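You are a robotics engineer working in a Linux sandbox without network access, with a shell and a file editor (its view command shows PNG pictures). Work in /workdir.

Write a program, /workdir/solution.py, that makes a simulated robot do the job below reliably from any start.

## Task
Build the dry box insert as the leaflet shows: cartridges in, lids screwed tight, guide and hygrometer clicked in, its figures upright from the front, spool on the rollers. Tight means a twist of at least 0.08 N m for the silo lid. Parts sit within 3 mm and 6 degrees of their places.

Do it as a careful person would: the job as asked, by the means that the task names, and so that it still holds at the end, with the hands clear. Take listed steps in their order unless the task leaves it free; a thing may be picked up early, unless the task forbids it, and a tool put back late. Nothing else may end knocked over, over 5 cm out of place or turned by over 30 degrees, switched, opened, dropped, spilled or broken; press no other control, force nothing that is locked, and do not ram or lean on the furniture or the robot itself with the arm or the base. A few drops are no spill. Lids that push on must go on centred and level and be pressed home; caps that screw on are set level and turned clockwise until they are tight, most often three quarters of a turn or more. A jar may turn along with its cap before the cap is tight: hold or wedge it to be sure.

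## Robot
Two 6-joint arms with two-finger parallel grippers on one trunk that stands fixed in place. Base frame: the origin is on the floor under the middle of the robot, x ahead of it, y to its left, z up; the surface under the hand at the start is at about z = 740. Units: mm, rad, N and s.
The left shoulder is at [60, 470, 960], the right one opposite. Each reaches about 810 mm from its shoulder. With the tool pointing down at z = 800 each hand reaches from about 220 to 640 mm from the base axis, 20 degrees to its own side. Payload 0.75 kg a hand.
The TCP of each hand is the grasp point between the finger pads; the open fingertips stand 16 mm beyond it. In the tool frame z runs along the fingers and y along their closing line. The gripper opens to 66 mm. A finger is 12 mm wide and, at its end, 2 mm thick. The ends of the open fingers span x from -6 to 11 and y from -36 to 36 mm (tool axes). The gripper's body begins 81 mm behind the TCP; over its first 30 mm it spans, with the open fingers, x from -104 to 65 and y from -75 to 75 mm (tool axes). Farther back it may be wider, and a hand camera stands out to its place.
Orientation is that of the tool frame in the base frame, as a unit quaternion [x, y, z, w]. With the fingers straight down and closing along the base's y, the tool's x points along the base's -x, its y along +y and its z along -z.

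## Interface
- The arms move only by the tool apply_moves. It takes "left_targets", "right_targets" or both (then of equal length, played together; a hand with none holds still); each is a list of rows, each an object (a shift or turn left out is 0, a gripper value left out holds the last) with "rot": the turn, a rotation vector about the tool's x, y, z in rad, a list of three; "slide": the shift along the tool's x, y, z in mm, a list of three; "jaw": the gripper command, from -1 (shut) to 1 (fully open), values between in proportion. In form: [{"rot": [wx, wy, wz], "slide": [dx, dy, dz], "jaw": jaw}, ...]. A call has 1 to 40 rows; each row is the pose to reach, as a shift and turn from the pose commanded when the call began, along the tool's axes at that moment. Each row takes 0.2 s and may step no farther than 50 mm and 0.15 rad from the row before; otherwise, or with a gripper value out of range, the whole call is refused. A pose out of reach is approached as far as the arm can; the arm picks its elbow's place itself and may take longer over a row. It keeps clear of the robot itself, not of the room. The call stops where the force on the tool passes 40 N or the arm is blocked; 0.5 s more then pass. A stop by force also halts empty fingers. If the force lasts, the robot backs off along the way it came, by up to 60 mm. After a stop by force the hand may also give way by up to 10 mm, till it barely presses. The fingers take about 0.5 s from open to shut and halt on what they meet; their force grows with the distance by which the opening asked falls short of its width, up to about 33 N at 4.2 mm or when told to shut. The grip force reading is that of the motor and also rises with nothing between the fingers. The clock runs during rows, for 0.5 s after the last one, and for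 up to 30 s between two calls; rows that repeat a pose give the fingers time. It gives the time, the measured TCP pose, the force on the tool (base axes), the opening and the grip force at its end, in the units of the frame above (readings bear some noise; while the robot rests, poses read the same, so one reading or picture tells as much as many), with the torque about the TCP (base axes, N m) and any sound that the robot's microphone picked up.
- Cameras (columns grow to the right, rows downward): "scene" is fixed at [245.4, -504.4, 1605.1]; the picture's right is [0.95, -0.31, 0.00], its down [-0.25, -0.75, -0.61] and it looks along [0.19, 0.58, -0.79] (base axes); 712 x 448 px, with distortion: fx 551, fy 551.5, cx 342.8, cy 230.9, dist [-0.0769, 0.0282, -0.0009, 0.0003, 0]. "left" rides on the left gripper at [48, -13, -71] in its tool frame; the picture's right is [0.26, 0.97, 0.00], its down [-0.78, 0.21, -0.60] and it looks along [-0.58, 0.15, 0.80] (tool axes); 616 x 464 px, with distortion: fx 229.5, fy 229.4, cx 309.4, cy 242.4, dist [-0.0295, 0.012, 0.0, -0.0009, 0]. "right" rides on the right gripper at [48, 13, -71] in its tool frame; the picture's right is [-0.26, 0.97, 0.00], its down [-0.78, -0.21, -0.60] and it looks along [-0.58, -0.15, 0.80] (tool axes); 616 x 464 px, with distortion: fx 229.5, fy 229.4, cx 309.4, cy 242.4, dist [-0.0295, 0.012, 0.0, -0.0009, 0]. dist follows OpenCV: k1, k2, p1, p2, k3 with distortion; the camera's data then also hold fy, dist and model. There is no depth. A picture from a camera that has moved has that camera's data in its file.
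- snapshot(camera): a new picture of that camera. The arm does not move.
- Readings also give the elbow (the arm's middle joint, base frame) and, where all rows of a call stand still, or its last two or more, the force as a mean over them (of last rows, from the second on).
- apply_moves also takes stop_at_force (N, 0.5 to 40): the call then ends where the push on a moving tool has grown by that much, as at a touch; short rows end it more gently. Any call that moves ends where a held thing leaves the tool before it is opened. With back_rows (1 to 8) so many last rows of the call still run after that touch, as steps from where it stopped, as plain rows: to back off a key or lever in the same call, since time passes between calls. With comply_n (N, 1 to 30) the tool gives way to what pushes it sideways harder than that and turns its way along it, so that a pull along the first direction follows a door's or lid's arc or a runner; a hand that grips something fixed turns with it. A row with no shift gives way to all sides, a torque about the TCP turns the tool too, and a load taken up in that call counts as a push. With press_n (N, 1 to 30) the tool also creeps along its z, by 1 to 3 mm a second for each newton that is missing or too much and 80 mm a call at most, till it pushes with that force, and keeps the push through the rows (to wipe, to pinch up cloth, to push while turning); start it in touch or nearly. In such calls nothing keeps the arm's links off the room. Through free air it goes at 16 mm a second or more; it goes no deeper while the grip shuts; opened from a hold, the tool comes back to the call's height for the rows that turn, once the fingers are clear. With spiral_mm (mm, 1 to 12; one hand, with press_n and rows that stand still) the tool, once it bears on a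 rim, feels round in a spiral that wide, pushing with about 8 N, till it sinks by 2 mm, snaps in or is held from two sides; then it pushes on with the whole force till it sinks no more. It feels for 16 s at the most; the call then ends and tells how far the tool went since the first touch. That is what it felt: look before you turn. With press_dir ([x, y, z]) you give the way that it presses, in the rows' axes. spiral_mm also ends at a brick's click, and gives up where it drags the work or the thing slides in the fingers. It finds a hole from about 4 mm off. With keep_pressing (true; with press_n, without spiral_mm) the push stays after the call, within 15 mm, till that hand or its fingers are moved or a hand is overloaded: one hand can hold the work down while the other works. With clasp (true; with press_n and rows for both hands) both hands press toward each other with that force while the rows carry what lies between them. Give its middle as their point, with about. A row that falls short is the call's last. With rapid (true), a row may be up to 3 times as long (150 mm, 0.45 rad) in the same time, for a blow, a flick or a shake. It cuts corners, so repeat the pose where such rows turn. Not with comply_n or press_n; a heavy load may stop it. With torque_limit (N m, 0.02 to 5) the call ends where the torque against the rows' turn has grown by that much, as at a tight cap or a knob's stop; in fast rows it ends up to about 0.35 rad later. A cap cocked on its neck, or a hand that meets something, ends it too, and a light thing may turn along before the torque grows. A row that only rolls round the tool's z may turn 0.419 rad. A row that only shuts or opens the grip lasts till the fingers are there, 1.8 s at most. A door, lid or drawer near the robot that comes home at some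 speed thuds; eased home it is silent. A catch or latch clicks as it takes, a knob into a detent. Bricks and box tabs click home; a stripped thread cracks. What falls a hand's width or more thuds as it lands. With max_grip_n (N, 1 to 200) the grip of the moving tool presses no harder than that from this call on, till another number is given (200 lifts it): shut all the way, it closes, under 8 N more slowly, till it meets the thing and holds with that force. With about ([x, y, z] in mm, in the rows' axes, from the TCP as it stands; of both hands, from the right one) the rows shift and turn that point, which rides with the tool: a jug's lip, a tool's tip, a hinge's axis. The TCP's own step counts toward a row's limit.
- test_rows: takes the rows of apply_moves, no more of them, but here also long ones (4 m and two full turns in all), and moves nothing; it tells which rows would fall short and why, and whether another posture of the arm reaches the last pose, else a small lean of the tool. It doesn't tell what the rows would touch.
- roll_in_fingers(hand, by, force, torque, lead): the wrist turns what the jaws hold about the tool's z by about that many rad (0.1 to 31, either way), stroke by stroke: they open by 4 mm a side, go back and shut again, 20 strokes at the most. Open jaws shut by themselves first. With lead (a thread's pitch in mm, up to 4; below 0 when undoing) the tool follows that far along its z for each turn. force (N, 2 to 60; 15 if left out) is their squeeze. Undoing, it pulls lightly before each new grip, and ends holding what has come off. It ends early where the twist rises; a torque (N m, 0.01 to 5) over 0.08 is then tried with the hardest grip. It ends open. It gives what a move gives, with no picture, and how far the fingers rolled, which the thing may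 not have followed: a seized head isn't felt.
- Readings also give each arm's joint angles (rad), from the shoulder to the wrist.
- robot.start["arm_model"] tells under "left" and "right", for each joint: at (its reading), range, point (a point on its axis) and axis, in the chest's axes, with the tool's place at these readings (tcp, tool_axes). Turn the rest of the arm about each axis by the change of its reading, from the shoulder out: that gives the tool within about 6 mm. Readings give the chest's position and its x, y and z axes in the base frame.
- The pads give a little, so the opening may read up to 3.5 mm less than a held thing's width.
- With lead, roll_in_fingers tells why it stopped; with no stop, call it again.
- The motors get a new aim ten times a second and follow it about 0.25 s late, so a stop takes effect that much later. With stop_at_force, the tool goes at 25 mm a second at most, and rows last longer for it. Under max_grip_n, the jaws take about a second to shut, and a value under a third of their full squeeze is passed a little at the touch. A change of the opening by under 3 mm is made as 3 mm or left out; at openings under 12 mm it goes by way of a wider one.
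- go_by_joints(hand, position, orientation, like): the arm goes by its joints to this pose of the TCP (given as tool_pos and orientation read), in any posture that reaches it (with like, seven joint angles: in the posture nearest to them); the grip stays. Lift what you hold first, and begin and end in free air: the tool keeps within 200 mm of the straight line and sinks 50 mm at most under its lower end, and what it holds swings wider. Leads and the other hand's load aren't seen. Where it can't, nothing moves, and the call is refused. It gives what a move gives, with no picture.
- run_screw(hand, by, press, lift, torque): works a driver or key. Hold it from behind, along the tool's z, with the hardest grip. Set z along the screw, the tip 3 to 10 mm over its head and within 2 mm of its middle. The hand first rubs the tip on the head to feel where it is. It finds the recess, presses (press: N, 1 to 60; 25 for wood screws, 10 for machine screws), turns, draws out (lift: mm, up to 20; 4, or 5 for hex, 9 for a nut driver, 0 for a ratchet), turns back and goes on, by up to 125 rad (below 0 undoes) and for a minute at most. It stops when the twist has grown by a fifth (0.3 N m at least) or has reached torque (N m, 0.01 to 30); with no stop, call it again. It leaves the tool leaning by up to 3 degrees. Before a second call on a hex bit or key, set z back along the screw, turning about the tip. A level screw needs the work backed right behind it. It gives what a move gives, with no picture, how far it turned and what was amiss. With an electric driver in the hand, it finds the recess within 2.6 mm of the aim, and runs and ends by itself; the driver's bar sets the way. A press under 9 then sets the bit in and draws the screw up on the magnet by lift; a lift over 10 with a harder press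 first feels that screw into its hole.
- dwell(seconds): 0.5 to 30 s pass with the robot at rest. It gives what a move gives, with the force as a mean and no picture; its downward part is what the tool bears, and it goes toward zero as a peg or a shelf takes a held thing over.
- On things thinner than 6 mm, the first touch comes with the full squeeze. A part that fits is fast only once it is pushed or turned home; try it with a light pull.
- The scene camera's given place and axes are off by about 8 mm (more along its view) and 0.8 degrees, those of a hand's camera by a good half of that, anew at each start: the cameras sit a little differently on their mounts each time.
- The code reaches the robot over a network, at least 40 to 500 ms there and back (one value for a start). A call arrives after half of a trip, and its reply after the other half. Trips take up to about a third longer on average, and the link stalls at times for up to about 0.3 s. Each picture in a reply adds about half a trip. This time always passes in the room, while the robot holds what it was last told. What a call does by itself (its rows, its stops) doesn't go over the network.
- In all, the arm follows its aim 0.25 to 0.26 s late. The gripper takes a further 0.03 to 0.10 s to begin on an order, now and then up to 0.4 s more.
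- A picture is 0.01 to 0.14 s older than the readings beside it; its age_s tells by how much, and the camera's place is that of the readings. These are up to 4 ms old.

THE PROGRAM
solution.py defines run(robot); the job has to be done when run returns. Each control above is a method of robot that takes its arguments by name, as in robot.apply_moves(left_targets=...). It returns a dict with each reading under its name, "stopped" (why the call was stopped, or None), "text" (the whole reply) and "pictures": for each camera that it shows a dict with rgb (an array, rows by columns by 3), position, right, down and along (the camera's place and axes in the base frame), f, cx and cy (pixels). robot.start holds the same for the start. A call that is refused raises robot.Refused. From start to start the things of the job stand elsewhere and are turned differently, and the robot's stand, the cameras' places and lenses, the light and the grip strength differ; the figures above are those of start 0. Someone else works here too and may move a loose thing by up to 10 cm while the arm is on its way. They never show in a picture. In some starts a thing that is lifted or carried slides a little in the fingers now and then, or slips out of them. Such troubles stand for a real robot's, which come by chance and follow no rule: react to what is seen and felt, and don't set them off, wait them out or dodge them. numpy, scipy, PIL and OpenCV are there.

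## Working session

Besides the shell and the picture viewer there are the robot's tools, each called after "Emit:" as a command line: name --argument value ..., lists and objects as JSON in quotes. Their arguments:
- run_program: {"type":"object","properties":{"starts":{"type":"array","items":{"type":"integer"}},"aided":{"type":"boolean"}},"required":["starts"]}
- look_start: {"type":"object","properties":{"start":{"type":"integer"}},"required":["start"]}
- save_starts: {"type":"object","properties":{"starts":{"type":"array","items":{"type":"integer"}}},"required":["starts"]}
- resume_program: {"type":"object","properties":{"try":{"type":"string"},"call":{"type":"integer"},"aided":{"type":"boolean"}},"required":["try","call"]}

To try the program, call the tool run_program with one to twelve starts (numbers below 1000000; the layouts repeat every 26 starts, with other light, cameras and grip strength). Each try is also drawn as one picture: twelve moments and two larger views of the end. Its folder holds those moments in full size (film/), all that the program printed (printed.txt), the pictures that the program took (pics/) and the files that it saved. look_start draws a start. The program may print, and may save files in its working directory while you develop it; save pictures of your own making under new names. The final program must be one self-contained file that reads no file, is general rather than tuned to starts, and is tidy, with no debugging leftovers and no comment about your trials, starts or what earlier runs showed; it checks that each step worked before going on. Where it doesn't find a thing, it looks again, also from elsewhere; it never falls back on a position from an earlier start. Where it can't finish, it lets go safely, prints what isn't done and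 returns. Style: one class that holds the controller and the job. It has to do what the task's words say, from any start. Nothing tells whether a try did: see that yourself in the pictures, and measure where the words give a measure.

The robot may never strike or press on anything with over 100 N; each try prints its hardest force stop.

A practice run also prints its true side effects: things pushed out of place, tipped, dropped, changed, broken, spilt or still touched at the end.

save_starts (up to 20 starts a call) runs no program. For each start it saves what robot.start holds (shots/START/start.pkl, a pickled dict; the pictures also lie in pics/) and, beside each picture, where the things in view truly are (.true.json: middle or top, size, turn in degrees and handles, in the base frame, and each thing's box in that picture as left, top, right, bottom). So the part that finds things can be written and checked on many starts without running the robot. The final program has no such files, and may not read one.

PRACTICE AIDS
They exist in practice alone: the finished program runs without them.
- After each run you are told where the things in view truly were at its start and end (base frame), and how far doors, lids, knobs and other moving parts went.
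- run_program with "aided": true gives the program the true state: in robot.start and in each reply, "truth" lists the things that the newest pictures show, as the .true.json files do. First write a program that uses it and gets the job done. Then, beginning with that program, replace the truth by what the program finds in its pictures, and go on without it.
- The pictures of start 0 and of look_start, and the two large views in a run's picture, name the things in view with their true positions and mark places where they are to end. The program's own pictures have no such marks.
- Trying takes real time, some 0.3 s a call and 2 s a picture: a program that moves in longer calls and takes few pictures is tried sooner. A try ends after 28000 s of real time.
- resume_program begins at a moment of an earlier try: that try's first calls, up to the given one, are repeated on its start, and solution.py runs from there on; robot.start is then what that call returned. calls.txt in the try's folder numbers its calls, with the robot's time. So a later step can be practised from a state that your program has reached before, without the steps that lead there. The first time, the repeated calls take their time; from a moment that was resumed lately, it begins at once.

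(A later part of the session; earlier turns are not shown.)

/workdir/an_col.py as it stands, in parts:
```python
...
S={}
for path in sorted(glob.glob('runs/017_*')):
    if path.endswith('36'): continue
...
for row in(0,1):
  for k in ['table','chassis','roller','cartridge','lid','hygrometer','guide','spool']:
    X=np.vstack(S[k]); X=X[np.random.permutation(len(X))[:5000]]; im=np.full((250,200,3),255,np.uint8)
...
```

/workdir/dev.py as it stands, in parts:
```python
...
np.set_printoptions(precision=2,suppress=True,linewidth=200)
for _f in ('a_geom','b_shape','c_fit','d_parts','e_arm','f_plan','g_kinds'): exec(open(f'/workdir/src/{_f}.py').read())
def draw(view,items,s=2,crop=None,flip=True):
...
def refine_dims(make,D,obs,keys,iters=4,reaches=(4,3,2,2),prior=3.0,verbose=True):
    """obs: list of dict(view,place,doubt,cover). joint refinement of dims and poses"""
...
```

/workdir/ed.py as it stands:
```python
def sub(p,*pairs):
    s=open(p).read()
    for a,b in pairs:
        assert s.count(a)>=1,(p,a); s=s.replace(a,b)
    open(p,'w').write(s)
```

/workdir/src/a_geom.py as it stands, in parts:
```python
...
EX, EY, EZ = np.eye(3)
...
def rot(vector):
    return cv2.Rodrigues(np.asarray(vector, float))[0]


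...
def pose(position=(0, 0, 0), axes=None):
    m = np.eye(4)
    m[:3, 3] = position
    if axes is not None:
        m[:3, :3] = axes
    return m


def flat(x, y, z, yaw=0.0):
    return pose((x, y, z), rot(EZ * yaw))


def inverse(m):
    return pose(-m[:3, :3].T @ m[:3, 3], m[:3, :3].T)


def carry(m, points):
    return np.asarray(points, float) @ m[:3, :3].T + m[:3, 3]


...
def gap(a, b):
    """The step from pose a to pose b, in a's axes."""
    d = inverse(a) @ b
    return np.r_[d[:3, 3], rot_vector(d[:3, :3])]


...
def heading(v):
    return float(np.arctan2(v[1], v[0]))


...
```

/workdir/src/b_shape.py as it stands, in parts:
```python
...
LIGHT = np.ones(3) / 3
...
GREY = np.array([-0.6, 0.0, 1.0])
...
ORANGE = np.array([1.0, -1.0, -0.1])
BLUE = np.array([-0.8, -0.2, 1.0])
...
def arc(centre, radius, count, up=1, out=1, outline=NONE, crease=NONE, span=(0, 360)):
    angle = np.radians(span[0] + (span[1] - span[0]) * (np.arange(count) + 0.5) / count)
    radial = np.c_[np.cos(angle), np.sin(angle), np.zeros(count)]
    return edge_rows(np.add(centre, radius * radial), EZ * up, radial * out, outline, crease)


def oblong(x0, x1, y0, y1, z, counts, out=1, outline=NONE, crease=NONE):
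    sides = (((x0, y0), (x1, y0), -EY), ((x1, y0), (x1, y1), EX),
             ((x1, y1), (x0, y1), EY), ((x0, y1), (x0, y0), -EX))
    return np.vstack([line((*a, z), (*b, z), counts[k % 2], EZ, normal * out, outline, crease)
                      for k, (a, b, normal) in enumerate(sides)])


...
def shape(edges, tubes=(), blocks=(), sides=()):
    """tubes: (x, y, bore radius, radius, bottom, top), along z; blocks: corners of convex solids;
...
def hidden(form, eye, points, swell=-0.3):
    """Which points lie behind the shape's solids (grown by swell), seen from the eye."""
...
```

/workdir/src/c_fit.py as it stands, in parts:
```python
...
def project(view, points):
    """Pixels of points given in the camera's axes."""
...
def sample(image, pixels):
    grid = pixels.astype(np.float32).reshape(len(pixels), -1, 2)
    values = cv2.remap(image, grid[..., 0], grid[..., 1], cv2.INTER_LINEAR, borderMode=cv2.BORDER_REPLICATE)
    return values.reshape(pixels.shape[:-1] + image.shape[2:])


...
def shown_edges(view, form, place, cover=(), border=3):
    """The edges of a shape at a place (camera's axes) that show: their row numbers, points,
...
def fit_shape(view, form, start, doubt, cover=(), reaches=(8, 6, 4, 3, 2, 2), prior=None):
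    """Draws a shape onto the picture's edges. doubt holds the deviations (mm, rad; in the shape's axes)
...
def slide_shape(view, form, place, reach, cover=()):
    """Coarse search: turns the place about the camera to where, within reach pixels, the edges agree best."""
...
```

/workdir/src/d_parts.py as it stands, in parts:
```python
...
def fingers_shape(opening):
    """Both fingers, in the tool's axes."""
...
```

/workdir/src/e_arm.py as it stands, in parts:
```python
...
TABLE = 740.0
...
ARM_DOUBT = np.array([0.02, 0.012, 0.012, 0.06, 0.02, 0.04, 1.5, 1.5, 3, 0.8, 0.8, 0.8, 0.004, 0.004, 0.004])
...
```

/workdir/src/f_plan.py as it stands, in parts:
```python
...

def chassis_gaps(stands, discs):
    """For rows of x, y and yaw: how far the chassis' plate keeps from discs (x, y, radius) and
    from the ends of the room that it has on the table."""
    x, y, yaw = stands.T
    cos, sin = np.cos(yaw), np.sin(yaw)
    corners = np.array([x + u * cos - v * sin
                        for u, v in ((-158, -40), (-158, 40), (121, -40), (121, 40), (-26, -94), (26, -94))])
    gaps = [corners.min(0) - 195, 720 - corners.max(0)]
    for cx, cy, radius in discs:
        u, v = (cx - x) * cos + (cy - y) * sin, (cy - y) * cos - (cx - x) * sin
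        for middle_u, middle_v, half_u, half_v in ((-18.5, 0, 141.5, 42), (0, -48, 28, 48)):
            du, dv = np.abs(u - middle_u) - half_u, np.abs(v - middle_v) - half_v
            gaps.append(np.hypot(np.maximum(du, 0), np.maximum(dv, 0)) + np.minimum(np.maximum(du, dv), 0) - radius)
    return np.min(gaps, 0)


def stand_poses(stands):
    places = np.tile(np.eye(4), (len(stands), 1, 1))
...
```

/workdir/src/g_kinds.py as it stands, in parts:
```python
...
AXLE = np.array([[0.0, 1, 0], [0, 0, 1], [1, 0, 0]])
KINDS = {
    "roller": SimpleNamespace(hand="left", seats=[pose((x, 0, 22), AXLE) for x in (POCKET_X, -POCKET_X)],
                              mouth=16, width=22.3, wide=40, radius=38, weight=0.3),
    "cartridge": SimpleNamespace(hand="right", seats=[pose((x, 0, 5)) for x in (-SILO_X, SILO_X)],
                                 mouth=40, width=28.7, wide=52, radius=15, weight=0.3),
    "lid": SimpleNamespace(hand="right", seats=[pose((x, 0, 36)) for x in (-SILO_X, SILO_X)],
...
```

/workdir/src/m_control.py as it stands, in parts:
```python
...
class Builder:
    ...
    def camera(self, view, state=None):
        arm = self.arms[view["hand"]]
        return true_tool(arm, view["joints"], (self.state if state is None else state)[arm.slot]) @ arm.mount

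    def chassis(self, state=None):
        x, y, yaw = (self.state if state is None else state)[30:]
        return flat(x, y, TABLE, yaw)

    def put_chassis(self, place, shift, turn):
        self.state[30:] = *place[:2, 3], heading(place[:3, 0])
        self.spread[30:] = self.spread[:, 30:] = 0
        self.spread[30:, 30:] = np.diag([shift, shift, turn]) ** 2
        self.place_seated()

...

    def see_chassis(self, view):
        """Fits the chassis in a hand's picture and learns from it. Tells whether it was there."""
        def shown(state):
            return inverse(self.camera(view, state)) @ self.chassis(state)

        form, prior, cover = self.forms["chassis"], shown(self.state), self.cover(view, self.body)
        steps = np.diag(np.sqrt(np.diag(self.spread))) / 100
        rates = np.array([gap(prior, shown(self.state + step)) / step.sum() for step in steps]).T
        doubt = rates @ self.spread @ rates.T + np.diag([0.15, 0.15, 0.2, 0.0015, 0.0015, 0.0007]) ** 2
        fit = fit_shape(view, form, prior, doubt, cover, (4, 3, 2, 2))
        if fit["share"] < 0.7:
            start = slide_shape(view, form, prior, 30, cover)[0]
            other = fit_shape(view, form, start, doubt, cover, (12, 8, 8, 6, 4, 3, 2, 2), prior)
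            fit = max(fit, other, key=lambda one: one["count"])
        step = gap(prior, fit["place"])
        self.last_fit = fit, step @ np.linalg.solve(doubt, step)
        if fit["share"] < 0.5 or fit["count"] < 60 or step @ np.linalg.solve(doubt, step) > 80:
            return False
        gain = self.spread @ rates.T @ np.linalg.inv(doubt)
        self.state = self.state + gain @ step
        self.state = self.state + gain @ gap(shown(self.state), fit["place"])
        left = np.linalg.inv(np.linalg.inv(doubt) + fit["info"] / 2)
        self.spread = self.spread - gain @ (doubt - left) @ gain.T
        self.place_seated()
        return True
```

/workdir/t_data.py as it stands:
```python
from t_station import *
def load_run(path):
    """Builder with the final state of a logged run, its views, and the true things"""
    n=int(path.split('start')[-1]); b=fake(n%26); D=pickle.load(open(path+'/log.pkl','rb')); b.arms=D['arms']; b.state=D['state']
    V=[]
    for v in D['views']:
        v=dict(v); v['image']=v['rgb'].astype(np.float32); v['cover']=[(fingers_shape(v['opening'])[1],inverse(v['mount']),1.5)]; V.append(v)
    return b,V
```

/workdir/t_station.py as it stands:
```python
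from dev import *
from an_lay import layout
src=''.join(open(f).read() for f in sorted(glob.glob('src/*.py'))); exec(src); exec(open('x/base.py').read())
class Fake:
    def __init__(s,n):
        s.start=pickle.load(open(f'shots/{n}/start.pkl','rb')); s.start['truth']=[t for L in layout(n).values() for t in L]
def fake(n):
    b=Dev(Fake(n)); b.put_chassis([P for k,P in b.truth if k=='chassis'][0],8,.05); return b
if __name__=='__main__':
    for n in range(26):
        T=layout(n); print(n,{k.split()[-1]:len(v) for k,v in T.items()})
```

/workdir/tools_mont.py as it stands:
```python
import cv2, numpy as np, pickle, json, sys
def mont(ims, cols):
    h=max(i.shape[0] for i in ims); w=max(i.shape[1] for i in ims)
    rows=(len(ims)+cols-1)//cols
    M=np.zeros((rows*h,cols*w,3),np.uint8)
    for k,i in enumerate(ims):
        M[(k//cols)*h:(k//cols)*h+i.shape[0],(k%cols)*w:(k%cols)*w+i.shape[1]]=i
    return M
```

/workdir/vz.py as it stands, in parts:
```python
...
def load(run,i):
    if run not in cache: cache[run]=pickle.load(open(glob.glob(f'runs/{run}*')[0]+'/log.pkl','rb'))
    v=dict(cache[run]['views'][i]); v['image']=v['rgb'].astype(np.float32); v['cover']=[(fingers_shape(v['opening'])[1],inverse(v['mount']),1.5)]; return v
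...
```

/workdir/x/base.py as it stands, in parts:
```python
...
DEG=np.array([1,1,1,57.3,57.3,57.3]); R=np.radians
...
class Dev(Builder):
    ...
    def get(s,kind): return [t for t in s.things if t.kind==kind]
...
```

View /workdir/v/a.png

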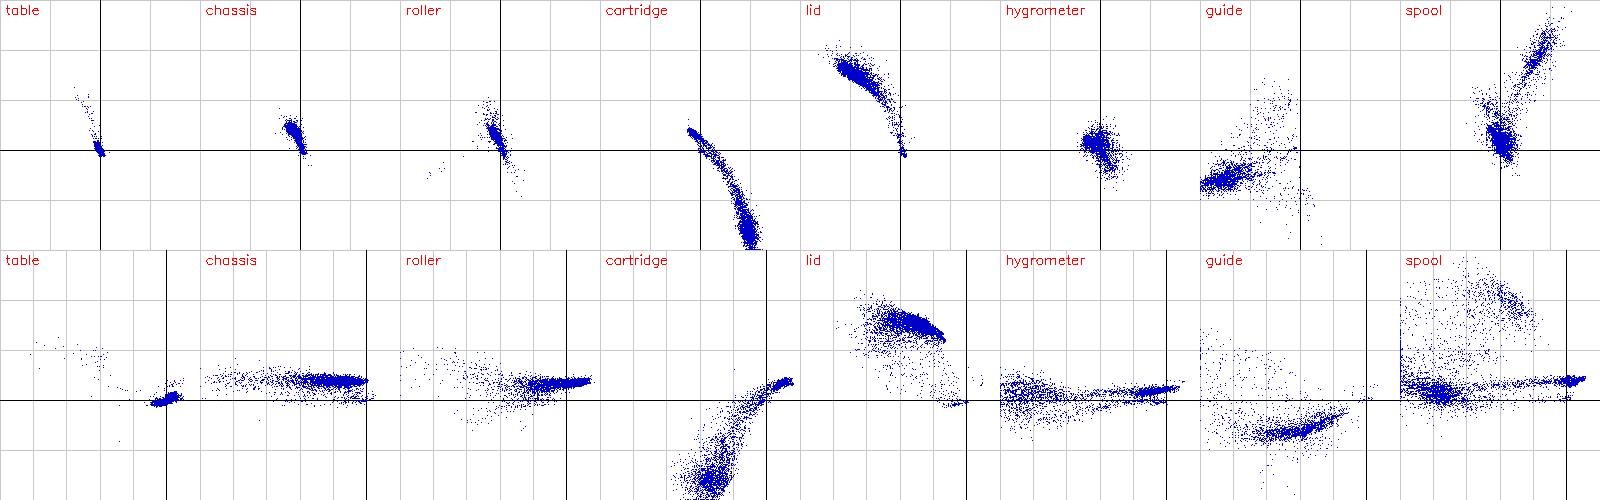

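```bash
cd /workdir && cat > src/h_paint.py <<'E'


# ---------------------------------------------------------------- colours
# Each kind's range of brightness, of red over green and of blue over green, as logarithms relative
# to the table's own; and the height and the size of the patch that shows it.

PAINTS = {
    "chassis": ((-1.2, -0.25, 0.11), (0.1, 0.1, 0.36), 6, None),
    "roller": ((-0.35, -0.25, 0.09), (1.0, 0.1, 0.36), 22, 9),
    "cartridge": ((-1.6, 0.2, -3.0), (0.2, 1.5, -0.3), 25, 9),
    "lid": ((-1.5, -1.5, 0.5), (0.2, -0.2, 2.0), 18, 12),
    "hygrometer": ((-9.0, -0.3, -0.3), (-1.0, 0.3, 0.3), 12, 13),
    "guide": ((-2.3, -3.0, -0.7), (0.0, -0.4, 0.05), 48, 9),
    "spool": ((-9.0, -0.2, -0.3), (-0.6, 1.0, 2.0), 75, 40),
}
CELL = 4.0
CELLS = np.moveaxis(np.mgrid[200:790:CELL, -620:620:CELL], 0, -1)


def from_above(view, camera, height):
    """The logarithm of the picture on the cells of a level plane, and which cells show."""
    points = carry(inverse(camera), np.dstack([CELLS, np.full(CELLS.shape[:2], TABLE + height)]))
    pixels = project(view, points)
    shows = (pixels > 0).all(-1) & (pixels < view["image"].shape[1::-1]).all(-1) & (points[..., 2] > 10)
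    for form, place, _ in view["cover"]:
        back = inverse(place)
        shows[shows] = ~hidden(form, back[:3, 3], carry(back, points[shows]), 3.0)
    return np.log(sample(view["image"], pixels) + 8), shows


def paint_map(view, camera, kind):
    """On the cells: 1 where the kind's colour shows, -1 where another does, 0 where nothing shows."""
    low, high, height, _ = PAINTS[kind]
    colour, shows = from_above(view, camera, height)
    if shows.any():
        colour = colour - np.median(colour[shows], 0)
    tint = np.dstack([colour.mean(-1), colour[..., 0] - colour[..., 1], colour[..., 2] - colour[..., 1]])
    return (shows * np.where(((tint > low) & (tint < high)).all(-1), 1, -1)).astype(np.float32)


def patches(view, camera, kind):
    """The middles of the largest patches of a kind's colour."""
    dense = cv2.GaussianBlur(np.maximum(paint_map(view, camera, kind), 0), (0, 0), PAINTS[kind][3] / CELL)
    peaks = (dense > 0.25) & (dense >= cv2.dilate(dense, np.ones((9, 9))))
    return CELLS[peaks][np.argsort(-dense[peaks])[:8]]


def chassis_guesses(view, camera):
    """The places at which the chassis' plate covers the most of its colour, the likeliest first."""
    paint = paint_map(view, camera, "chassis")
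    around = np.mgrid[-200:201:CELL, -200:201:CELL].reshape(2, -1).T
    found = []
    for yaw in np.radians(np.arange(0, 360, 6)):
        edge = plate_gaps(*(around @ rot(EZ * yaw)[:2, :2]).T)
        stencil = ((edge < 0) - 0.7 * (edge > 10) * (edge < 30)).astype(np.float32).reshape(101, 101)
        score = cv2.filter2D(paint, -1, stencil, borderType=cv2.BORDER_CONSTANT)
        found.append((score.max(), *CELLS.reshape(-1, 2)[score.argmax()], yaw))
    found = np.array(found)
    peaks = found[(found[:, 0] >= np.roll(found[:, 0], 1)) & (found[:, 0] > np.roll(found[:, 0], -1))]
    return [flat(x, y, TABLE, yaw) for _, x, y, yaw in peaks[np.argsort(-peaks[:, 0])[:3]]]
E
python3 - <<'E'
from ed import sub
s=open('src/f_plan.py').read()
i=s.index('def chassis_gaps'); 
s=s[:i]+'''def plate_gaps(u, v):
    """How far points, given in the chassis' axes, lie outside its plate."""
    gaps = []
    for middle_u, middle_v, half_u, half_v in ((-18.5, 0, 141.5, 42), (0, -48, 28, 48)):
        du, dv = np.abs(u - middle_u) - half_u, np.abs(v - middle_v) - half_v
        gaps.append(np.hypot(np.maximum(du, 0), np.maximum(dv, 0)) + np.minimum(np.maximum(du, dv), 0))
    return np.minimum(*gaps)


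'''+s[i:]
i=s.index("        u, v = (cx - x)"); j=s.index("    return np.min(gaps, 0)\n\n\ndef stand_poses")
s=s[:i]+"        gaps.append(plate_gaps((cx - x) * cos + (cy - y) * sin, (cy - y) * cos - (cx - x) * sin) - radius)\n"+s[j:]
open('src/f_plan.py','w').write(s)
sub('dev.py',("'g_kinds')","'g_kinds','h_paint')"))
E
cat > t_find.py <<'E'
from t_data import *
import time
REST={'roller':(pose((0,0,18),AXLE),12,3),'cartridge':(pose(),1,1.5),'lid':(pose(),1,1.5),'hygrometer':(pose(),6,1.5),'guide':(pose((0,0,4)),6,2),'spool':(pose((0,0,75),AXLE),12,3)}
def spot(b,view,kind):
    cam=b.camera(view); back=inverse(cam); form=b.forms[kind]; rest,n,dz=REST[kind]; out=[]
    cover=[(b.forms['chassis'],back@b.chassis(),1.)]
    for x,y in patches(view,cam,kind):
        reach=int(np.clip(PAINTS[kind][3]*1.3*view['f']/np.linalg.norm(cam[:3,3]-(x,y,760)),6,40))
        tries=sorted((slide_shape(view,form,back@flat(x,y,TABLE,yaw)@rest,reach,cover) for yaw in np.arange(n)*np.pi/n),key=lambda o:-o[1])[:2]
        fits=[]
        for start,sc in tries:
            P=cam@start; prior=flat(*P[:2,3],TABLE,heading(P[:3,:3]@rest[0,:3]))@rest
            axes=np.kron(np.eye(2),prior[:3,:3]); doubt=axes.T@np.diag([15,15,dz+1,.03,.03,.3])**2@axes
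            fits.append(fit_shape(view,form,start,doubt,cover,(5,4,3,3,2,2),back@prior))
        f=max(fits,key=lambda f:f['count']); out.append((f,cam@f['place'],tries[0][1]))
    return out
if __name__=='__main__':
  R_={}
  for path in sorted(glob.glob('runs/017_*')):
    b,V=load_run(path); t0=time.time()
    for i in (6,7,14,15):
        v=V[i]
        if path.endswith('36') and i<8: continue
        for k in KINDS:
            if KINDS[k].hand!=v['hand']: continue
            res=spot(b,v,k); T=[P for kk,P in b.truth if kk==k]
            for f,P,sc in res:
                j=np.argmin([np.linalg.norm((Q-P)[:3,3]) for Q in T]); d=(P-T[j])[:3,3]; ax=2 if k in('roller','spool') else 0
                ang=np.degrees(np.arccos(min(1,abs(P[:3,ax]@T[j][:3,ax])))) if k not in('lid','cartridge') else 0
                R_.setdefault(k,[]).append((int(path[-2:]),i,j,np.linalg.norm(d[:2]),d[2],ang,f['share'],f['count'],f['shown'],sc))
    print(path,'%.1fs'%(time.time()-t0),end=' ')
  print()
  for k,L in R_.items():
    L=np.array(L); good=(L[:,3]<15)&(L[:,5]<15); G=L[good]; Bd=L[~good]
    print(k,'good',len(G),'things',len({(r[0],r[2]) for r in G}),'err',np.percentile(G[:,3],[50,90,100]),'dz',np.percentile(G[:,4],[10,50,90]),'ang',G[:,5].max().round(),'share',np.percentile(G[:,6]*100,[0,10,50]),'count',np.percentile(G[:,7],[0,10,50]),'sc',np.percentile(G[:,9]*100,[0,10,50]))
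    for r in Bd[np.argsort(-Bd[:,6]*(Bd[:,7]>15))[:4]]: print('    bad',r[:6],'%.2f %d/%d %.2f'%tuple(r[6:]))
E
python3 t_find.py
```

```text
runs/017_start26 3.1s runs/017_start27 2.7s runs/017_start29 2.7s runs/017_start30 2.2s runs/017_start31 2.3s runs/017_start32 2.8s runs/017_start33 2.2s runs/017_start34 2.9s runs/017_start35 2.4s runs/017_start36 0.5s runs/017_start37 2.4s runs/017_start38 2.2s 
roller good 12 things 12 err [ 5.5 10.1 13.4] dz [-2.4 -1.5  0.1] ang 7.0 share [24.9 34.3 77.1] count [ 27.   31.6 130. ] sc [25.1 28.8 57.1]
    bad [ 35.    6.    1.  461.1   3.1  66.1] 0.61 107/176 0.60
    bad [ 29.    6.    1.  372.5   0.7  55. ] 0.60 107/179 0.67
    bad [ 38.    6.    1.  397.1   1.8  71.6] 0.59 105/177 0.61
    bad [ 38.    6.    1.  397.3   1.2  75.1] 0.59 103/176 0.62
guide good 15 things 11 err [ 5.1  9.9 12.6] dz [-0.3 -0.   2.2] ang 11.0 share [55.3 67.8 81.2] count [44.  56.4 78. ] sc [57.9 59.5 73.1]
    bad [32.   6.   0.  11.6 -0.1 34.1] 0.70 56/80 0.71
    bad [26.   6.   0.  27.4  0.   3.5] 0.46 44/95 0.55
spool good 18 things 10 err [ 5.8  8.1 11.3] dz [-3.4 -1.4 -0.2] ang 1.0 share [77.1 81.1 87.5] count [153.  224.7 295.5] sc [26.9 37.6 58. ]
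    bad [ 37.    7.    0.  214.4  -5.2  82.8] 0.37 139/378 0.25
    bad [ 26.    6.    0.  243.8   0.9  68.1] 0.37 139/379 0.26
    bad [ 27.    6.    0.  199.8  -0.8  87. ] 0.35 132/380 0.27
    bad [ 34.    6.    0.  339.5   4.7  88.2] 0.34 116/346 0.27
cartridge good 35 things 24 err [ 4.3 10.5 14.4] dz [-0.3  0.1  0.4] ang 0.0 share [84.9 90.6 96.9] count [38.  70.6 93. ] sc [25.  50.9 87.1]
    bad [38.  14.   0.  15.7 -0.2  0. ] 0.99 95/96 0.85
lid good 44 things 24 err [ 4.6 10.6 14.4] dz [-0.6 -0.3  0.5] ang 0.0 share [67.4 82.1 91.4] count [ 69.   99.6 115.5] sc [54.3 74.1 77.1]
    bad [ 31.   14.    0.  298.6   0.7   0. ] 0.31 40/130 0.38
    bad [ 31.   14.    0.  364.    0.5   0. ] 0.25 33/130 0.37
    bad [ 27.   14.    0.  399.5   0.5   0. ] 0.24 31/130 0.28
    bad [ 26.   15.    1.  286.1   0.9   0. ] 0.21 27/129 0.23
hygrometer good 21 things 11 err [ 5.6  8.9 13.3] dz [-3.  -1.7 -0.7] ang 8.0 share [76.2 92.3 97.9] count [109. 131. 139.] sc [69.1 75.4 83.4]
    bad [38.  15.   0.  17.3 -2.4  0.5] 1.00 142/142 0.89
    bad [38.  14.   0.  17.6 -1.1  2.3] 0.97 139/143 0.76
    bad [ 38.   14.    0.  125.   -0.1  62. ] 0.81 25/31 0.44
    bad [ 38.   14.    0.  123.    1.1  61.4] 0.81 25/31 0.64
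```

```bash
cd /workdir && cat > t_f2.py <<'E'
from t_find import *
ims=[]
for path in sorted(glob.glob('runs/017_*'))[:8]:
    b,V=load_run(path); v=V[6]; cam=b.camera(v); res=spot(b,v,'roller'); T=[P for kk,P in b.truth if kk=='roller']
    print(path,[(int(min(np.linalg.norm((Q-P)[:2,3]) for Q in T)),'%.2f'%f['share']) for f,P,sc in res])
    c=project(v,carry(inverse(cam),(T[0]+T[1])[:3,3]/2)); im=draw(v,[(b.forms['roller'],f['place']) for f,P,sc in res],2,(*c,75))
    pm=paint_map(v,cam,'roller'); i,j=((T[0]+T[1])[:2,3]/2-CELLS[0,0])//4; pm=np.pad(pm,30)[int(i):int(i)+60,int(j):int(j)+60][::-1,::-1]
    ims.append(np.vstack([im,cv2.cvtColor(cv2.resize(((pm+1)*127).astype(np.uint8),(300,300),interpolation=0),8)[50:250]]))
cv2.imwrite('v/a.png',mont(ims,4))
E
python3 t_f2.py
```

```text
runs/017_start26 [(340, '0.48'), (339, '0.49'), (340, '0.50'), (312, '0.37'), (293, '0.35'), (293, '0.36'), (331, '0.37'), (331, '0.36')]
runs/017_start27 [(290, '0.45'), (290, '0.46'), (291, '0.45'), (285, '0.40'), (285, '0.39'), (287, '0.43'), (289, '0.45'), (289, '0.45')]
runs/017_start29 [(370, '0.57'), (370, '0.52'), (371, '0.52'), (372, '0.60'), (370, '0.52'), (369, '0.52'), (371, '0.54'), (369, '0.53')]
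runs/017_start30 [(507, '0.54'), (505, '0.56'), (502, '0.50'), (503, '0.55'), (474, '0.39'), (512, '0.55'), (505, '0.47'), (505, '0.45')]
runs/017_start31 [(285, '0.40'), (324, '0.32'), (438, '0.45'), (554, '0.21'), (369, '0.47'), (381, '0.42'), (386, '0.42'), (290, '0.47')]
runs/017_start32 [(348, '0.33'), (406, '0.50'), (408, '0.53'), (408, '0.48'), (408, '0.47'), (406, '0.49'), (406, '0.49'), (407, '0.46')]
runs/017_start33 [(355, '0.45'), (378, '0.48'), (354, '0.45'), (354, '0.45'), (356, '0.39'), (354, '0.44'), (357, '0.39'), (385, '0.56')]
runs/017_start34 [(510, '0.42'), (512, '0.42'), (515, '0.38'), (511, '0.42'), (532, '0.40'), (512, '0.42'), (405, '0.41'), (416, '0.35')]
```

View /workdir/v/a.png

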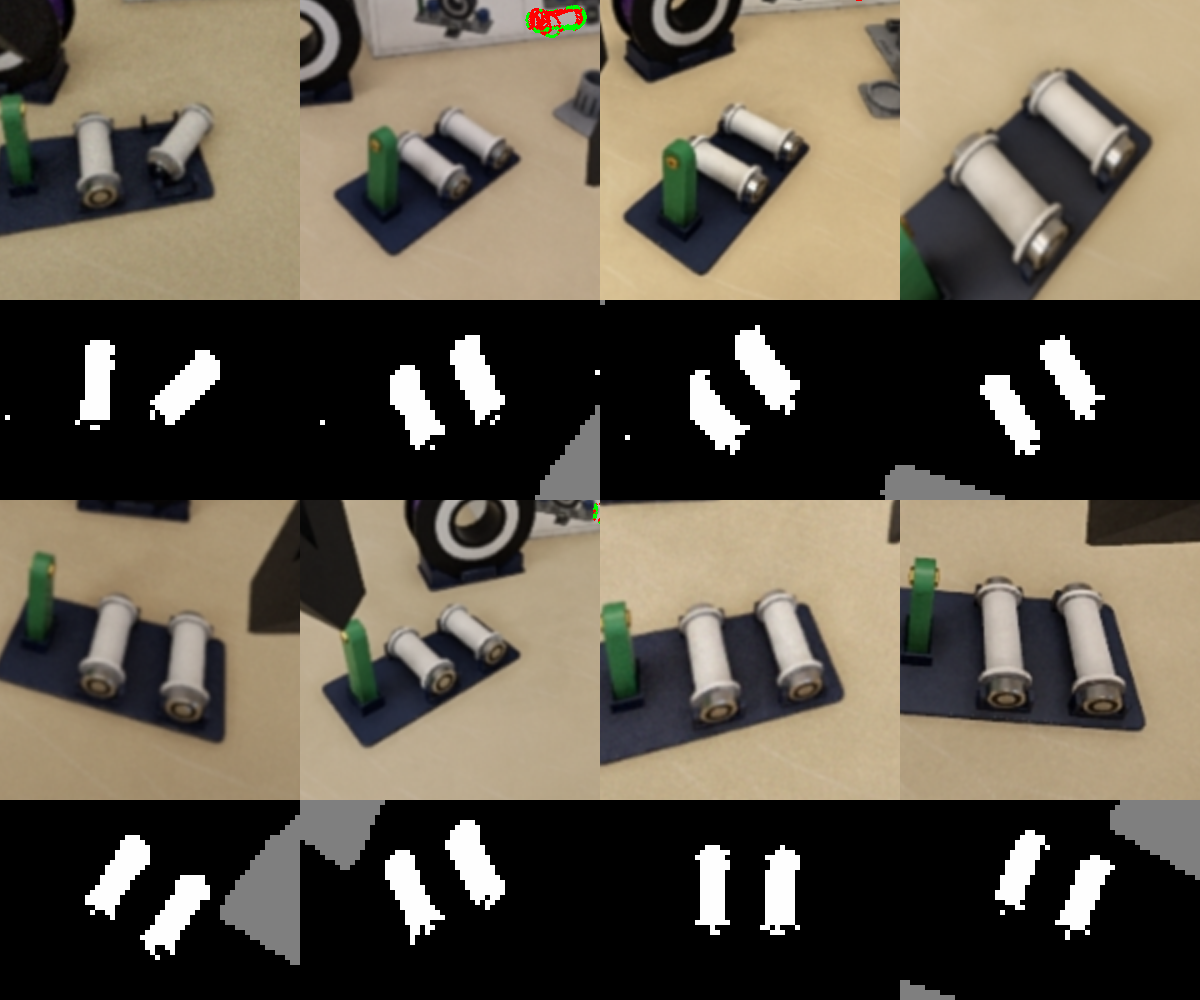

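```bash
cd /workdir && python3 - <<'E'
from ed import sub
sub('src/h_paint.py',('''    dense = cv2.GaussianBlur(np.maximum(paint_map(view, camera, kind), 0), (0, 0), PAINTS[kind][3] / CELL)
    peaks = (dense > 0.25) & (dense >= cv2.dilate(dense, np.ones((9, 9))))
''','''    paint, size = np.maximum(paint_map(view, camera, kind), 0), PAINTS[kind][3] / CELL
    dense = cv2.GaussianBlur(paint, (0, 0), size) - cv2.GaussianBlur(paint, (0, 0), 3 * size)
    peaks = (dense > 0.15) & (dense >= cv2.dilate(dense, np.ones((9, 9))))
'''))
sub('src/m_control.py',('''    def see_chassis(self, view):
        """Fits the chassis in a hand's picture and learns from it. Tells whether it was there."""''','''    def see_chassis(self, view, start=None):
        """Fits the chassis near where it is believed to be and learns from it. Tells whether it was there."""'''),
('''        fit = fit_shape(view, form, prior, doubt, cover, (4, 3, 2, 2))
''','''        fit = fit_shape(view, form, prior if start is None else start, doubt, cover, (4, 3, 2, 2), prior)
'''))
E
cat > src/n_find.py <<'E'

    # ------------------------------------------------------------ finding

    def find_chassis(self, view):
        """Fits the chassis wherever it shows in a picture. Tells whether it does."""
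        if self.see_chassis(view):
            return True
        back, fits = inverse(self.camera(view)), []
        for guess in chassis_guesses(view, self.camera(view)):
            cover = [(self.forms[one.kind], back @ guess @ one.seat, 1.0) for one in self.having("seated")[1:]]
            start = slide_shape(view, self.forms["chassis"], back @ guess, 12, cover)[0]
            fits.append(fit_shape(view, self.forms["chassis"], start, [30, 30, 20, 0.07, 0.07, 0.1], cover,
                                  (12, 10, 8, 8, 6, 6, 4, 3, 2, 2)))
        fit = max(fits, key=lambda one: one["count"], default={"share": 0})
        self.last_fit = fit, 0
        if fit["share"] < 0.5 or fit["count"] < 150:
            return False
        if not self.see_chassis(view, fit["place"]):
            self.put_chassis(self.camera(view) @ fit["place"], 30, 0.2)
            return self.see_chassis(view, fit["place"])
        return True
E
cat >> src/n_find.py <<'E'

    def having(self, state, kind=None):
        return [one for one in self.things if one.state == state and kind in (None, one.kind)]
E
cat > t_ch.py <<'E'
from t_data import *
for path in sorted(glob.glob('runs/017_*')):
    b,V=load_run(path); out=''; C=[P for k,P in b.truth if k=='chassis'][0]; b.things=b.things[:1]
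    for i in (1,9,2,5,12,6):
        b.state=np.zeros(33); b.spread=np.diag(np.r_[ARM_DOUBT,ARM_DOUBT,1,1,1]**2); b.put_chassis(flat(0,0,0),1,1); t=time.time()
        ok=b.find_chassis(V[i]); g=gap(C,b.chassis()); f=b.last_fit[0]
        out+=' | %s %.2f/%d'%('ok' if ok else 'NO',f['share'],f.get('count',0))+(' %.0f %.0f'%(np.hypot(*g[:2]),g[5]*57.3) if ok else '')
    print(path[-2:],out,'%.1fs'%(time.time()-t))
E
python3 t_ch.py; python3 - <<'E'
from t_data import *
b,V=load_run('runs/017_start36'); f=fake(10); print(gap(f.arms['left'].mount,b.arms['left'].mount)*DEG)
E
```

```text
26  | ok 0.69/429 9 1 | ok 0.75/430 8 0 | ok 0.73/557 8 1 | ok 0.65/438 6 0 | ok 0.73/579 6 3 | ok 0.61/299 9 0 0.5s
27  | ok 0.71/575 9 -3 | ok 0.72/522 10 1 | ok 0.72/563 6 -2 | ok 0.72/507 5 -2 | ok 0.76/536 5 -1 | NO 0.33/249 0.4s
29  | ok 0.67/511 0 -2 | ok 0.67/545 11 -3 | ok 0.75/547 6 -1 | ok 0.67/410 6 -1 | ok 0.77/595 6 -1 | ok 0.56/254 4 -1 0.5s
30  | ok 0.71/526 5 -1 | ok 0.70/554 6 -1 | ok 0.72/554 10 -1 | ok 0.68/449 9 0 | ok 0.73/526 9 -2 | ok 0.62/398 1 0 0.5s
31  | ok 0.61/422 8 -0 | ok 0.80/512 3 -1 | ok 0.66/500 5 1 | NO 0.34/231 | ok 0.74/590 4 -2 | NO 0.20/146 0.4s
32  | ok 0.72/555 3 1 | ok 0.70/547 14 3 | ok 0.79/605 1 1 | ok 0.74/518 3 1 | ok 0.68/480 8 4 | NO 0.65/129 0.4s
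33  | ok 0.76/414 9 -1 | ok 0.74/483 2 1 | ok 0.66/428 10 -2 | ok 0.67/362 10 -1 | ok 0.76/514 0 -0 | ok 0.74/473 13 -1 0.4s
34  | ok 0.70/579 19 4 | ok 0.73/556 4 1 | ok 0.77/598 11 3 | ok 0.77/501 9 2 | ok 0.73/449 1 1 | NO 0.34/250 0.4s
35  | ok 0.76/530 3 -1 | ok 0.67/417 8 2 | ok 0.77/530 3 -0 | ok 0.75/459 4 -0 | ok 0.65/406 8 0 | NO 0.36/276 0.4s
36  | ok 0.70/587 21 4 | ok 0.66/536 1 0 | ok 0.72/506 16 4 | ok 0.70/440 14 3 | ok 0.77/564 2 -1 | NO 0.56/131 0.4s
37  | ok 0.68/544 5 -0 | ok 0.62/492 5 -1 | ok 0.73/572 5 0 | ok 0.70/476 4 0 | ok 0.68/487 3 -3 | ok 0.56/268 5 1 0.5s
38  | ok 0.58/452 1 -1 | ok 0.68/504 15 -3 | ok 0.66/493 8 -1 | ok 0.62/400 9 -1 | ok 0.79/603 10 1 | NO 0.25/189 0.4s
[-5.  -2.9  6.8  0.2  0.3 -0. ]
```

```bash
cd /workdir && cat > t_hy.py <<'E'
from t_find import *
ims=[]
def face(v,C,s=.25):
    g=np.mgrid[12:-12:-s,-19:19:s]; P=np.dstack([g[1],g[0],np.full(g[0].shape,20.)]); return sample(v['image'],project(v,carry(C,P)))
for path in sorted(glob.glob('runs/017_*')):
    b,V=load_run(path); T=[P for k,P in b.truth if k=='hygrometer'][0]; v=V[15]
    res=[r for r in spot(b,v,'hygrometer') if r[0]['count']>90]
    if not res: continue
    f,P,sc=res[0]; C=f['place']
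    if P[:3,0]@T[:3,0]<0: C=C@flat(0,0,0,np.pi)
    ims.append(face(v,C)[...,::-1].astype(np.uint8))
for path in sorted(glob.glob('runs/01[56]_*')):
    D=pickle.load(open(path+'/log.pkl','rb'))
    for i,v in enumerate(D['views']):
        v=dict(v); v['image']=v['rgb'].astype(np.float32); v['cover']=[(fingers_shape(v['opening'])[1],inverse(v['mount']),1.5)]
        for k,P,st in v['things']:
            if k=='hygrometer' and v['hand']=='right':
                C=inverse(v['mount'])@v['held'][1] if st=='held' else inverse(v['cam'])@P
                if np.linalg.norm(C[:3,3])<220 and np.linalg.norm((v['mount']@C)[:2,3])<25:
                    f=fit_shape(v,b.forms[k],slide_shape(v,b.forms[k],C,12)[0],[4,4,2,.03,.03,.1],prior=C); im=face(v,f['place'])[...,::-1].astype(np.uint8).copy(); cv2.putText(im,'%.0f'%np.linalg.norm(C[:3,3]),(0,10),0,.35,(0,255,255)); ims.append(im)
cv2.imwrite('v/a.png',mont(ims[:40],8))
E
python3 t_hy.py
```

```text
(no output)
```

View /workdir/v/a.png

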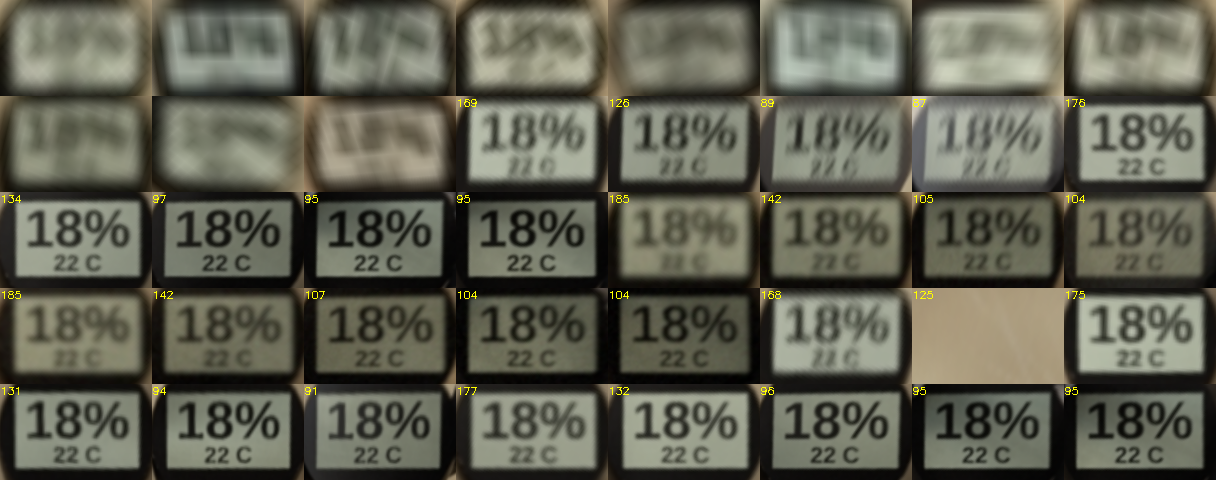

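```bash
cd /workdir && cat m_parts.py | cut -c1-260
```

```text
from dev import *
import kin
O=lambda D:type('o',(),D)
def cart(D):
    g=O(D)
    return shape([arc((0,0,g.h),g.rc,48,1,1,PALE,NONE),arc((0,0,g.hc),g.rc2,48,-1,1,-ORANGE),arc((0,0,g.hb),g.rb,48,-1,1,ORANGE)],
        [(0,0,0,g.rb-.5,g.hb,g.hc),(0,0,0,g.rc,g.hc,g.h)],sides=[(0,0,g.r,g.hb+1,g.hc-1,20,ORANGE)])
def lid(D):
    g=O(D)
    return shape([arc((0,0,g.h),g.rt,72,1,1,BLUE,LIGHT*.5),arc((0,0,0),g.rb,72,-1,1,BLUE)],[(0,0,0,g.rt,0,g.h)],sides=[(0,0,g.r,1,g.h-2,12,BLUE)])
def hyg(D):
    g=O(D)
    return shape([arc((0,0,g.h),g.rt,60,1,1,-LIGHT),arc((0,0,0),g.rb,60,-1,1,-LIGHT),oblong(-g.w,g.w,g.y0,g.y1,g.hd,(20,12),1,LIGHT,LIGHT)],[(0,0,0,20.2,0,19.6)],sides=[(0,0,g.r,1,g.h-1,10,-LIGHT)])
def roller(D):
    g=O(D); E=[];S=[(0,0,g.r,-g.f0+1,g.f0-1,24,PALE)];T=[(0,0,0,g.r,-g.f0,g.f0)]
    for s in(-1,1):
        E+=[arc((0,0,s*g.f1),g.rf,48,s,1,PALE,-LIGHT*0),arc((0,0,s*g.f0),g.rf,48,-s,1,PALE)]
        E+=[arc((0,0,s*g.e),g.ri,24,s,1,-LIGHT,-LIGHT),arc((0,0,s*g.e),g.rb,36,s,1,LIGHT,NONE)]
        T+=[(0,0,0,g.rf,*sorted((s*g.f0,s*g.f1))),(0,0,0,11,*sorted((s*g.f1,s*(g.e-.2))))]; S.append((0,0,g.rf,*sorted((s*g.f0,s*g.f1)),2,PALE))
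    return shape(E,T,sides=S)
def spool(D):
    g=O(D);E=[];T=[(0,0,g.rh,g.rp-1,-g.w,g.w)]
    for s in(-1,1):
        E+=[arc((0,0,s*g.w),g.r,120,s,1,-LIGHT),arc((0,0,s*g.wi),g.r,120,-s,1,-LIGHT),arc((0,0,s*g.wl),g.r1,72,s,1,LIGHT,LIGHT),arc((0,0,s*g.wl),g.r0,60,s,-1,LIGHT,LIGHT),arc((0,0,s*(g.wi-.5)),g.rp,90,s,1,PURPLE,PURPLE)]
        T.append((0,0,g.rh,g.r,*sorted((s*g.w,s*g.wi))))
    return shape(E,T,sides=[(0,0,g.rp,-g.wi,g.wi,12,PURPLE)])
def guide(D):
    g=O(D);E=[]; zc=g.h-g.w
    for s in(-1,1):
        face=pose((s*g.t,0,zc),np.array([[0,0,s],[s,0,0],[0,1,0]],float))
        E.append(turned(arc((0,0,0),g.w,16,1,1,GREEN,NONE,(0,180)),face))
        E.append(turned(arc((0,g.zn-zc,g.tn-g.t),g.rn,18,1,1,ORANGE*.5,ORANGE*.5),face))
        for u in(-1,1): E.append(line((s*g.t,u*g.w,22),(s*g.t,u*g.w,zc),24,s*EX,u*EY,GREEN))
    an=np.radians(np.arange(0,181,20)); pts=[]
    for a in an:
        p=np.array([0,g.w*np.cos(a),zc+g.w*np.sin(a)]); n=[np.array([0,np.cos(a+d),np.sin(a+d)]) for d in(-.175,.175)]
        E.append(line(p-EX*g.t,p+EX*g.t,6,*n,GREEN)); pts+=[p-EX*g.t,p+EX*g.t]
    return shape(E,blocks=[np.vstack([pts,block((-g.t,g.t),(-g.w,g.w),(0,))])])
from an_err2 import basis
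L=pickle.load(open('runs/005_start13/log.pkl','rb')); out=pickle.load(open('err.pkl','rb')); rec,am,mount=out[13,'left']; A=kin.Arm(am,np.array([0,0,960.]))
B=np.vstack([basis(A,q,'qt')[0] for q,_,_ in rec]); sd=basis(A,rec[0][0],'qt')[1]; E=np.concatenate([np.r_[t[:3,3]-m[:3,3],rot_vector(t[:3,:3]@m[:3,:3].T)] for q,m,t in rec]); w=np.tile([2,2,2,400,400,400],len(rec))
x=np.linalg.solve((B*w[:,None]).T@(B*w[:,None])+np.diag(1/sd**2),(B*w[:,None]).T@(E*w))
mr=mount_of(L[31]['pic'],L[31]['read'],'right')[0]; V={}
for i,l in enumerate(L[:35]):
    v=hand_view(l,mount if l['cam']=='left' else mr); V[i]=v
    if l['cam']=='left':
        e=basis(A,np.array(l['read']['left_joint angles'])[kin.J],'qt')[0]@x; v['cam']=pose(v['tool'][:3,3]+e[:3],rot(e[3:])@v['tool'][:3,:3])@mount
TR=L[1]['snap']['truth'] if 0 else json.load(open('shots/13/pics/000_scene.true.json'))['things']
def tr(n): return [t for t in TR if n in t['name']]
lying=lambda t,a:pose(t['centre'],rot(EZ*np.radians(t['yaw']))@a)
jobs={'cart':(cart,dict(h=54,rc=15,hc=49,rc2=15,hb=3,rb=14,r=14.5),[true_pose(t) for t in tr('cartridge')],[1,7,8,9,10,13,14,30,31,32],['h']),
'lid':(lid,dict(h=27,rt=22.5,rb=23,r=23.2),[true_pose(t) for t in tr('lid')],[6,7,8,9,10,30,31,32,33,34],[]),
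'hyg':(hyg,dict(h=19.7,rt=20.3,rb=20.3,r=20.5,w=16,y0=-9,y1=9,hd=20),[true_pose(t) for t in tr('hygro')],[0,5,6,7,8,10,31,32,33,34],['r']),
'roller':(roller,dict(r=12,f0=24,f1=27,rf=15,e=36,ri=8,rb=11),[lying(t,rot(EY*np.pi/2)) for t in tr('roller')[:2]],[1,3,14,15,19,20,21,22,23,24,25,26,28,29],[]),
'spool':(spool,dict(r=70,w=22,wi=19.5,wl=22.3,r1=46,r0=32,rp=60,rh=26),[lying(t,rot(EX*np.pi/2)) for t in tr('sample')],[2,19,22,23,25,26,27,28,29],['rh']),
'guide':(guide,dict(h=82,w=10,t=6,zn=71,tn=8,rn=4.6),[true_pose(t,744) for t in tr('guide')],[3,19,20,21,22,23,24,25,26,29],['h'])}
ims=[]
for name in sys.argv[1:]:
    make,D,Ws,ids,fixed=jobs[name]; obs=[]; form=make(D)
    for i in ids:
        for W in Ws:
            v=V[i]; C0=inverse(v['cam'])@W
            if C0[2,3]<20 or len(shown_edges(v,form,C0)[0])<50 or C0[2,3]>330: continue
            left=i<30; db=[1.5,1.5,1.5,.01,.01,.015] if left else [8,8,8,.05,.05,.05]
            if name=='roller': db=[1.5,1.5,1.5,.03,.03,.015]
            C,sc=slide_shape(v,form,C0,6 if left else 30); f=fit_shape(v,form,C,db,prior=C0)
            if f['share']>.35: obs.append(dict(view=v,place=f['place'],prior=C0,doubt=db,i=i))
    print(name); D=refine_dims(make,D,obs,[k for k in D if k not in fixed],8,(4,4,3,3,2),verbose=False); form=make(D)
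    print(' ; '.join('%d %.2f %s'%(o['i'],fit_shape(o['view'],form,o['place'],o['doubt'],reaches=(2,))['share'],np.round(gap(o['prior'],o['place'])[:3],1)) for o in obs))
    obs.sort(key=lambda o:o['place'][2,3])
    for o in obs[:4:2]:
        c=carry(o['place'],form['edges'][:,:3].mean(0)); px=project(o['view'],c); r=int((85 if name=='spool' else 42)*230/c[2])
        ims.append(cv2.resize(draw(o['view'],[(form,o['place'])],3,(*px,r)),(400,400),interpolation=cv2.INTER_AREA))
cv2.imwrite('v/a.png',mont(ims,4))
```

```bash
cd /workdir && cat > m_parts2.py <<'E'
from t_data import *
O=lambda D:type('o',(),D)
def cart(D):
    g=O(D)
    return shape([arc((0,0,g.h),g.rc,48,1,1,GREY),arc((0,0,g.hc),g.rc2,48,-1,1,-ORANGE),arc((0,0,g.hb),g.rb,48,-1,1,ORANGE)],[(0,0,0,13.8,0,50),(0,0,0,14.7,50,54)],sides=[(0,0,g.r,6,44,14,ORANGE)])
def lid(D):
    g=O(D)
    return shape([arc((0,0,g.h),g.rt,72,1,1,BLUE,LIGHT*.5),arc((0,0,g.hb),g.rb,72,-1,1,BLUE)],[(0,0,0,min(g.rt,g.rb)-.2,g.hb,g.h)],sides=[(0,0,g.r,2,25,12,BLUE)])
def hyg(D):
    g=O(D)
    return shape([arc((0,0,g.h),g.rt,60,1,1,-LIGHT),arc((0,0,g.hb),g.rb,60,-1,1,-LIGHT),oblong(-g.w,g.w,-g.y,g.y,g.hd,(20,12),1,LIGHT,LIGHT)],[(0,0,0,19.8,1,19)],sides=[(0,0,g.r,1,19,10,-LIGHT)])
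jobs={'cartridge':(cart,dict(h=54,rc=14.5,hc=50,rc2=14.5,hb=4.7,rb=14.25,r=14.25),[]),'lid':(lid,dict(h=27.2,rt=22.3,hb=1,rb=22.6,r=22.8),[]),'hygrometer':(hyg,dict(h=19.7,rt=20.3,hb=0,rb=20.25,r=20.5,w=16,y=9.3,hd=20),[])}
for name in sys.argv[1:]:
    make,D,fixed=jobs[name]; obs=[]; form=make(D)
    for path in sorted(glob.glob('runs/01[3456]_*')):
        if not os.path.exists(path+'/log.pkl'): continue
        for i,v in enumerate(pickle.load(open(path+'/log.pkl','rb'))['views']):
            if v['hand']!='right' or i<10 or 'things' not in v: continue
            v=dict(v); v['image']=v['rgb'].astype(np.float32); v['cover']=[(fingers_shape(v['opening'])[1],inverse(v['mount']),1.5)]
            for k,P,st in v['things']:
                if k!=name or st!='loose': continue
                C0=inverse(v['cam'])@flat(*P[:2,3],740,heading(P[:3,0]))
                if C0[2,3]<20 or np.linalg.norm(C0[:3,3])>260 or len(shown_edges(v,form,C0)[0])<50: continue
                db=[5,5,1.,.006,.006,.1]; C,sc=slide_shape(v,form,C0,14); f=fit_shape(v,form,C,db,prior=C0)
                if f['share']>.55: obs.append(dict(view=v,place=f['place'],prior=C0,doubt=db,i=i))
    print(name,len(obs)); rep=lambda:print(' dz',np.percentile([gap(o['prior'],o['place'])[2] for o in obs],[10,50,90]),'share',np.percentile([100*fit_shape(o['view'],form,o['place'],o['doubt'],reaches=(2,))['share'] for o in obs],[0,10,50])); rep()
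    D=refine_dims(make,D,obs,[k for k in D if k not in fixed],6,(3,3,2),verbose=False); form=make(D); rep()
E
python3 m_parts2.py cartridge lid hygrometer
```

```text
cartridge 45
 dz [0.5 1.2 2.2] share [59.  74.1 93.5]
h=55.48(0.42) rc=14.80(0.06) hc=51.47(0.44) rc2=14.62(0.07) hb=5.92(0.63) rb=14.29(0.08) r=14.58(0.06)
 dz [-0.7  0.1  0.6] share [73.5 79.4 96.7]
lid 79
 dz [0.6 1.  2.4] share [63.2 75.  86.8]
h=29.29(0.33) rt=22.55(0.07) hb=3.13(0.41) rb=22.78(0.08) r=23.08(0.07)
 dz [-0.7 -0.   0.6] share [61.6 74.7 86.8]
hygrometer 63
 dz [-1.   0.2  2.3] share [75.4 78.4 91.3]
h=22.40(0.31) rt=19.48(0.06) hb=3.54(0.37) rb=20.13(0.07) r=20.14(0.06) w=15.08(0.05) y=9.13(0.03) hd=22.87(0.30)
 dz [-1.  0.  1.] share [ 92.7  95.9 100. ]
```

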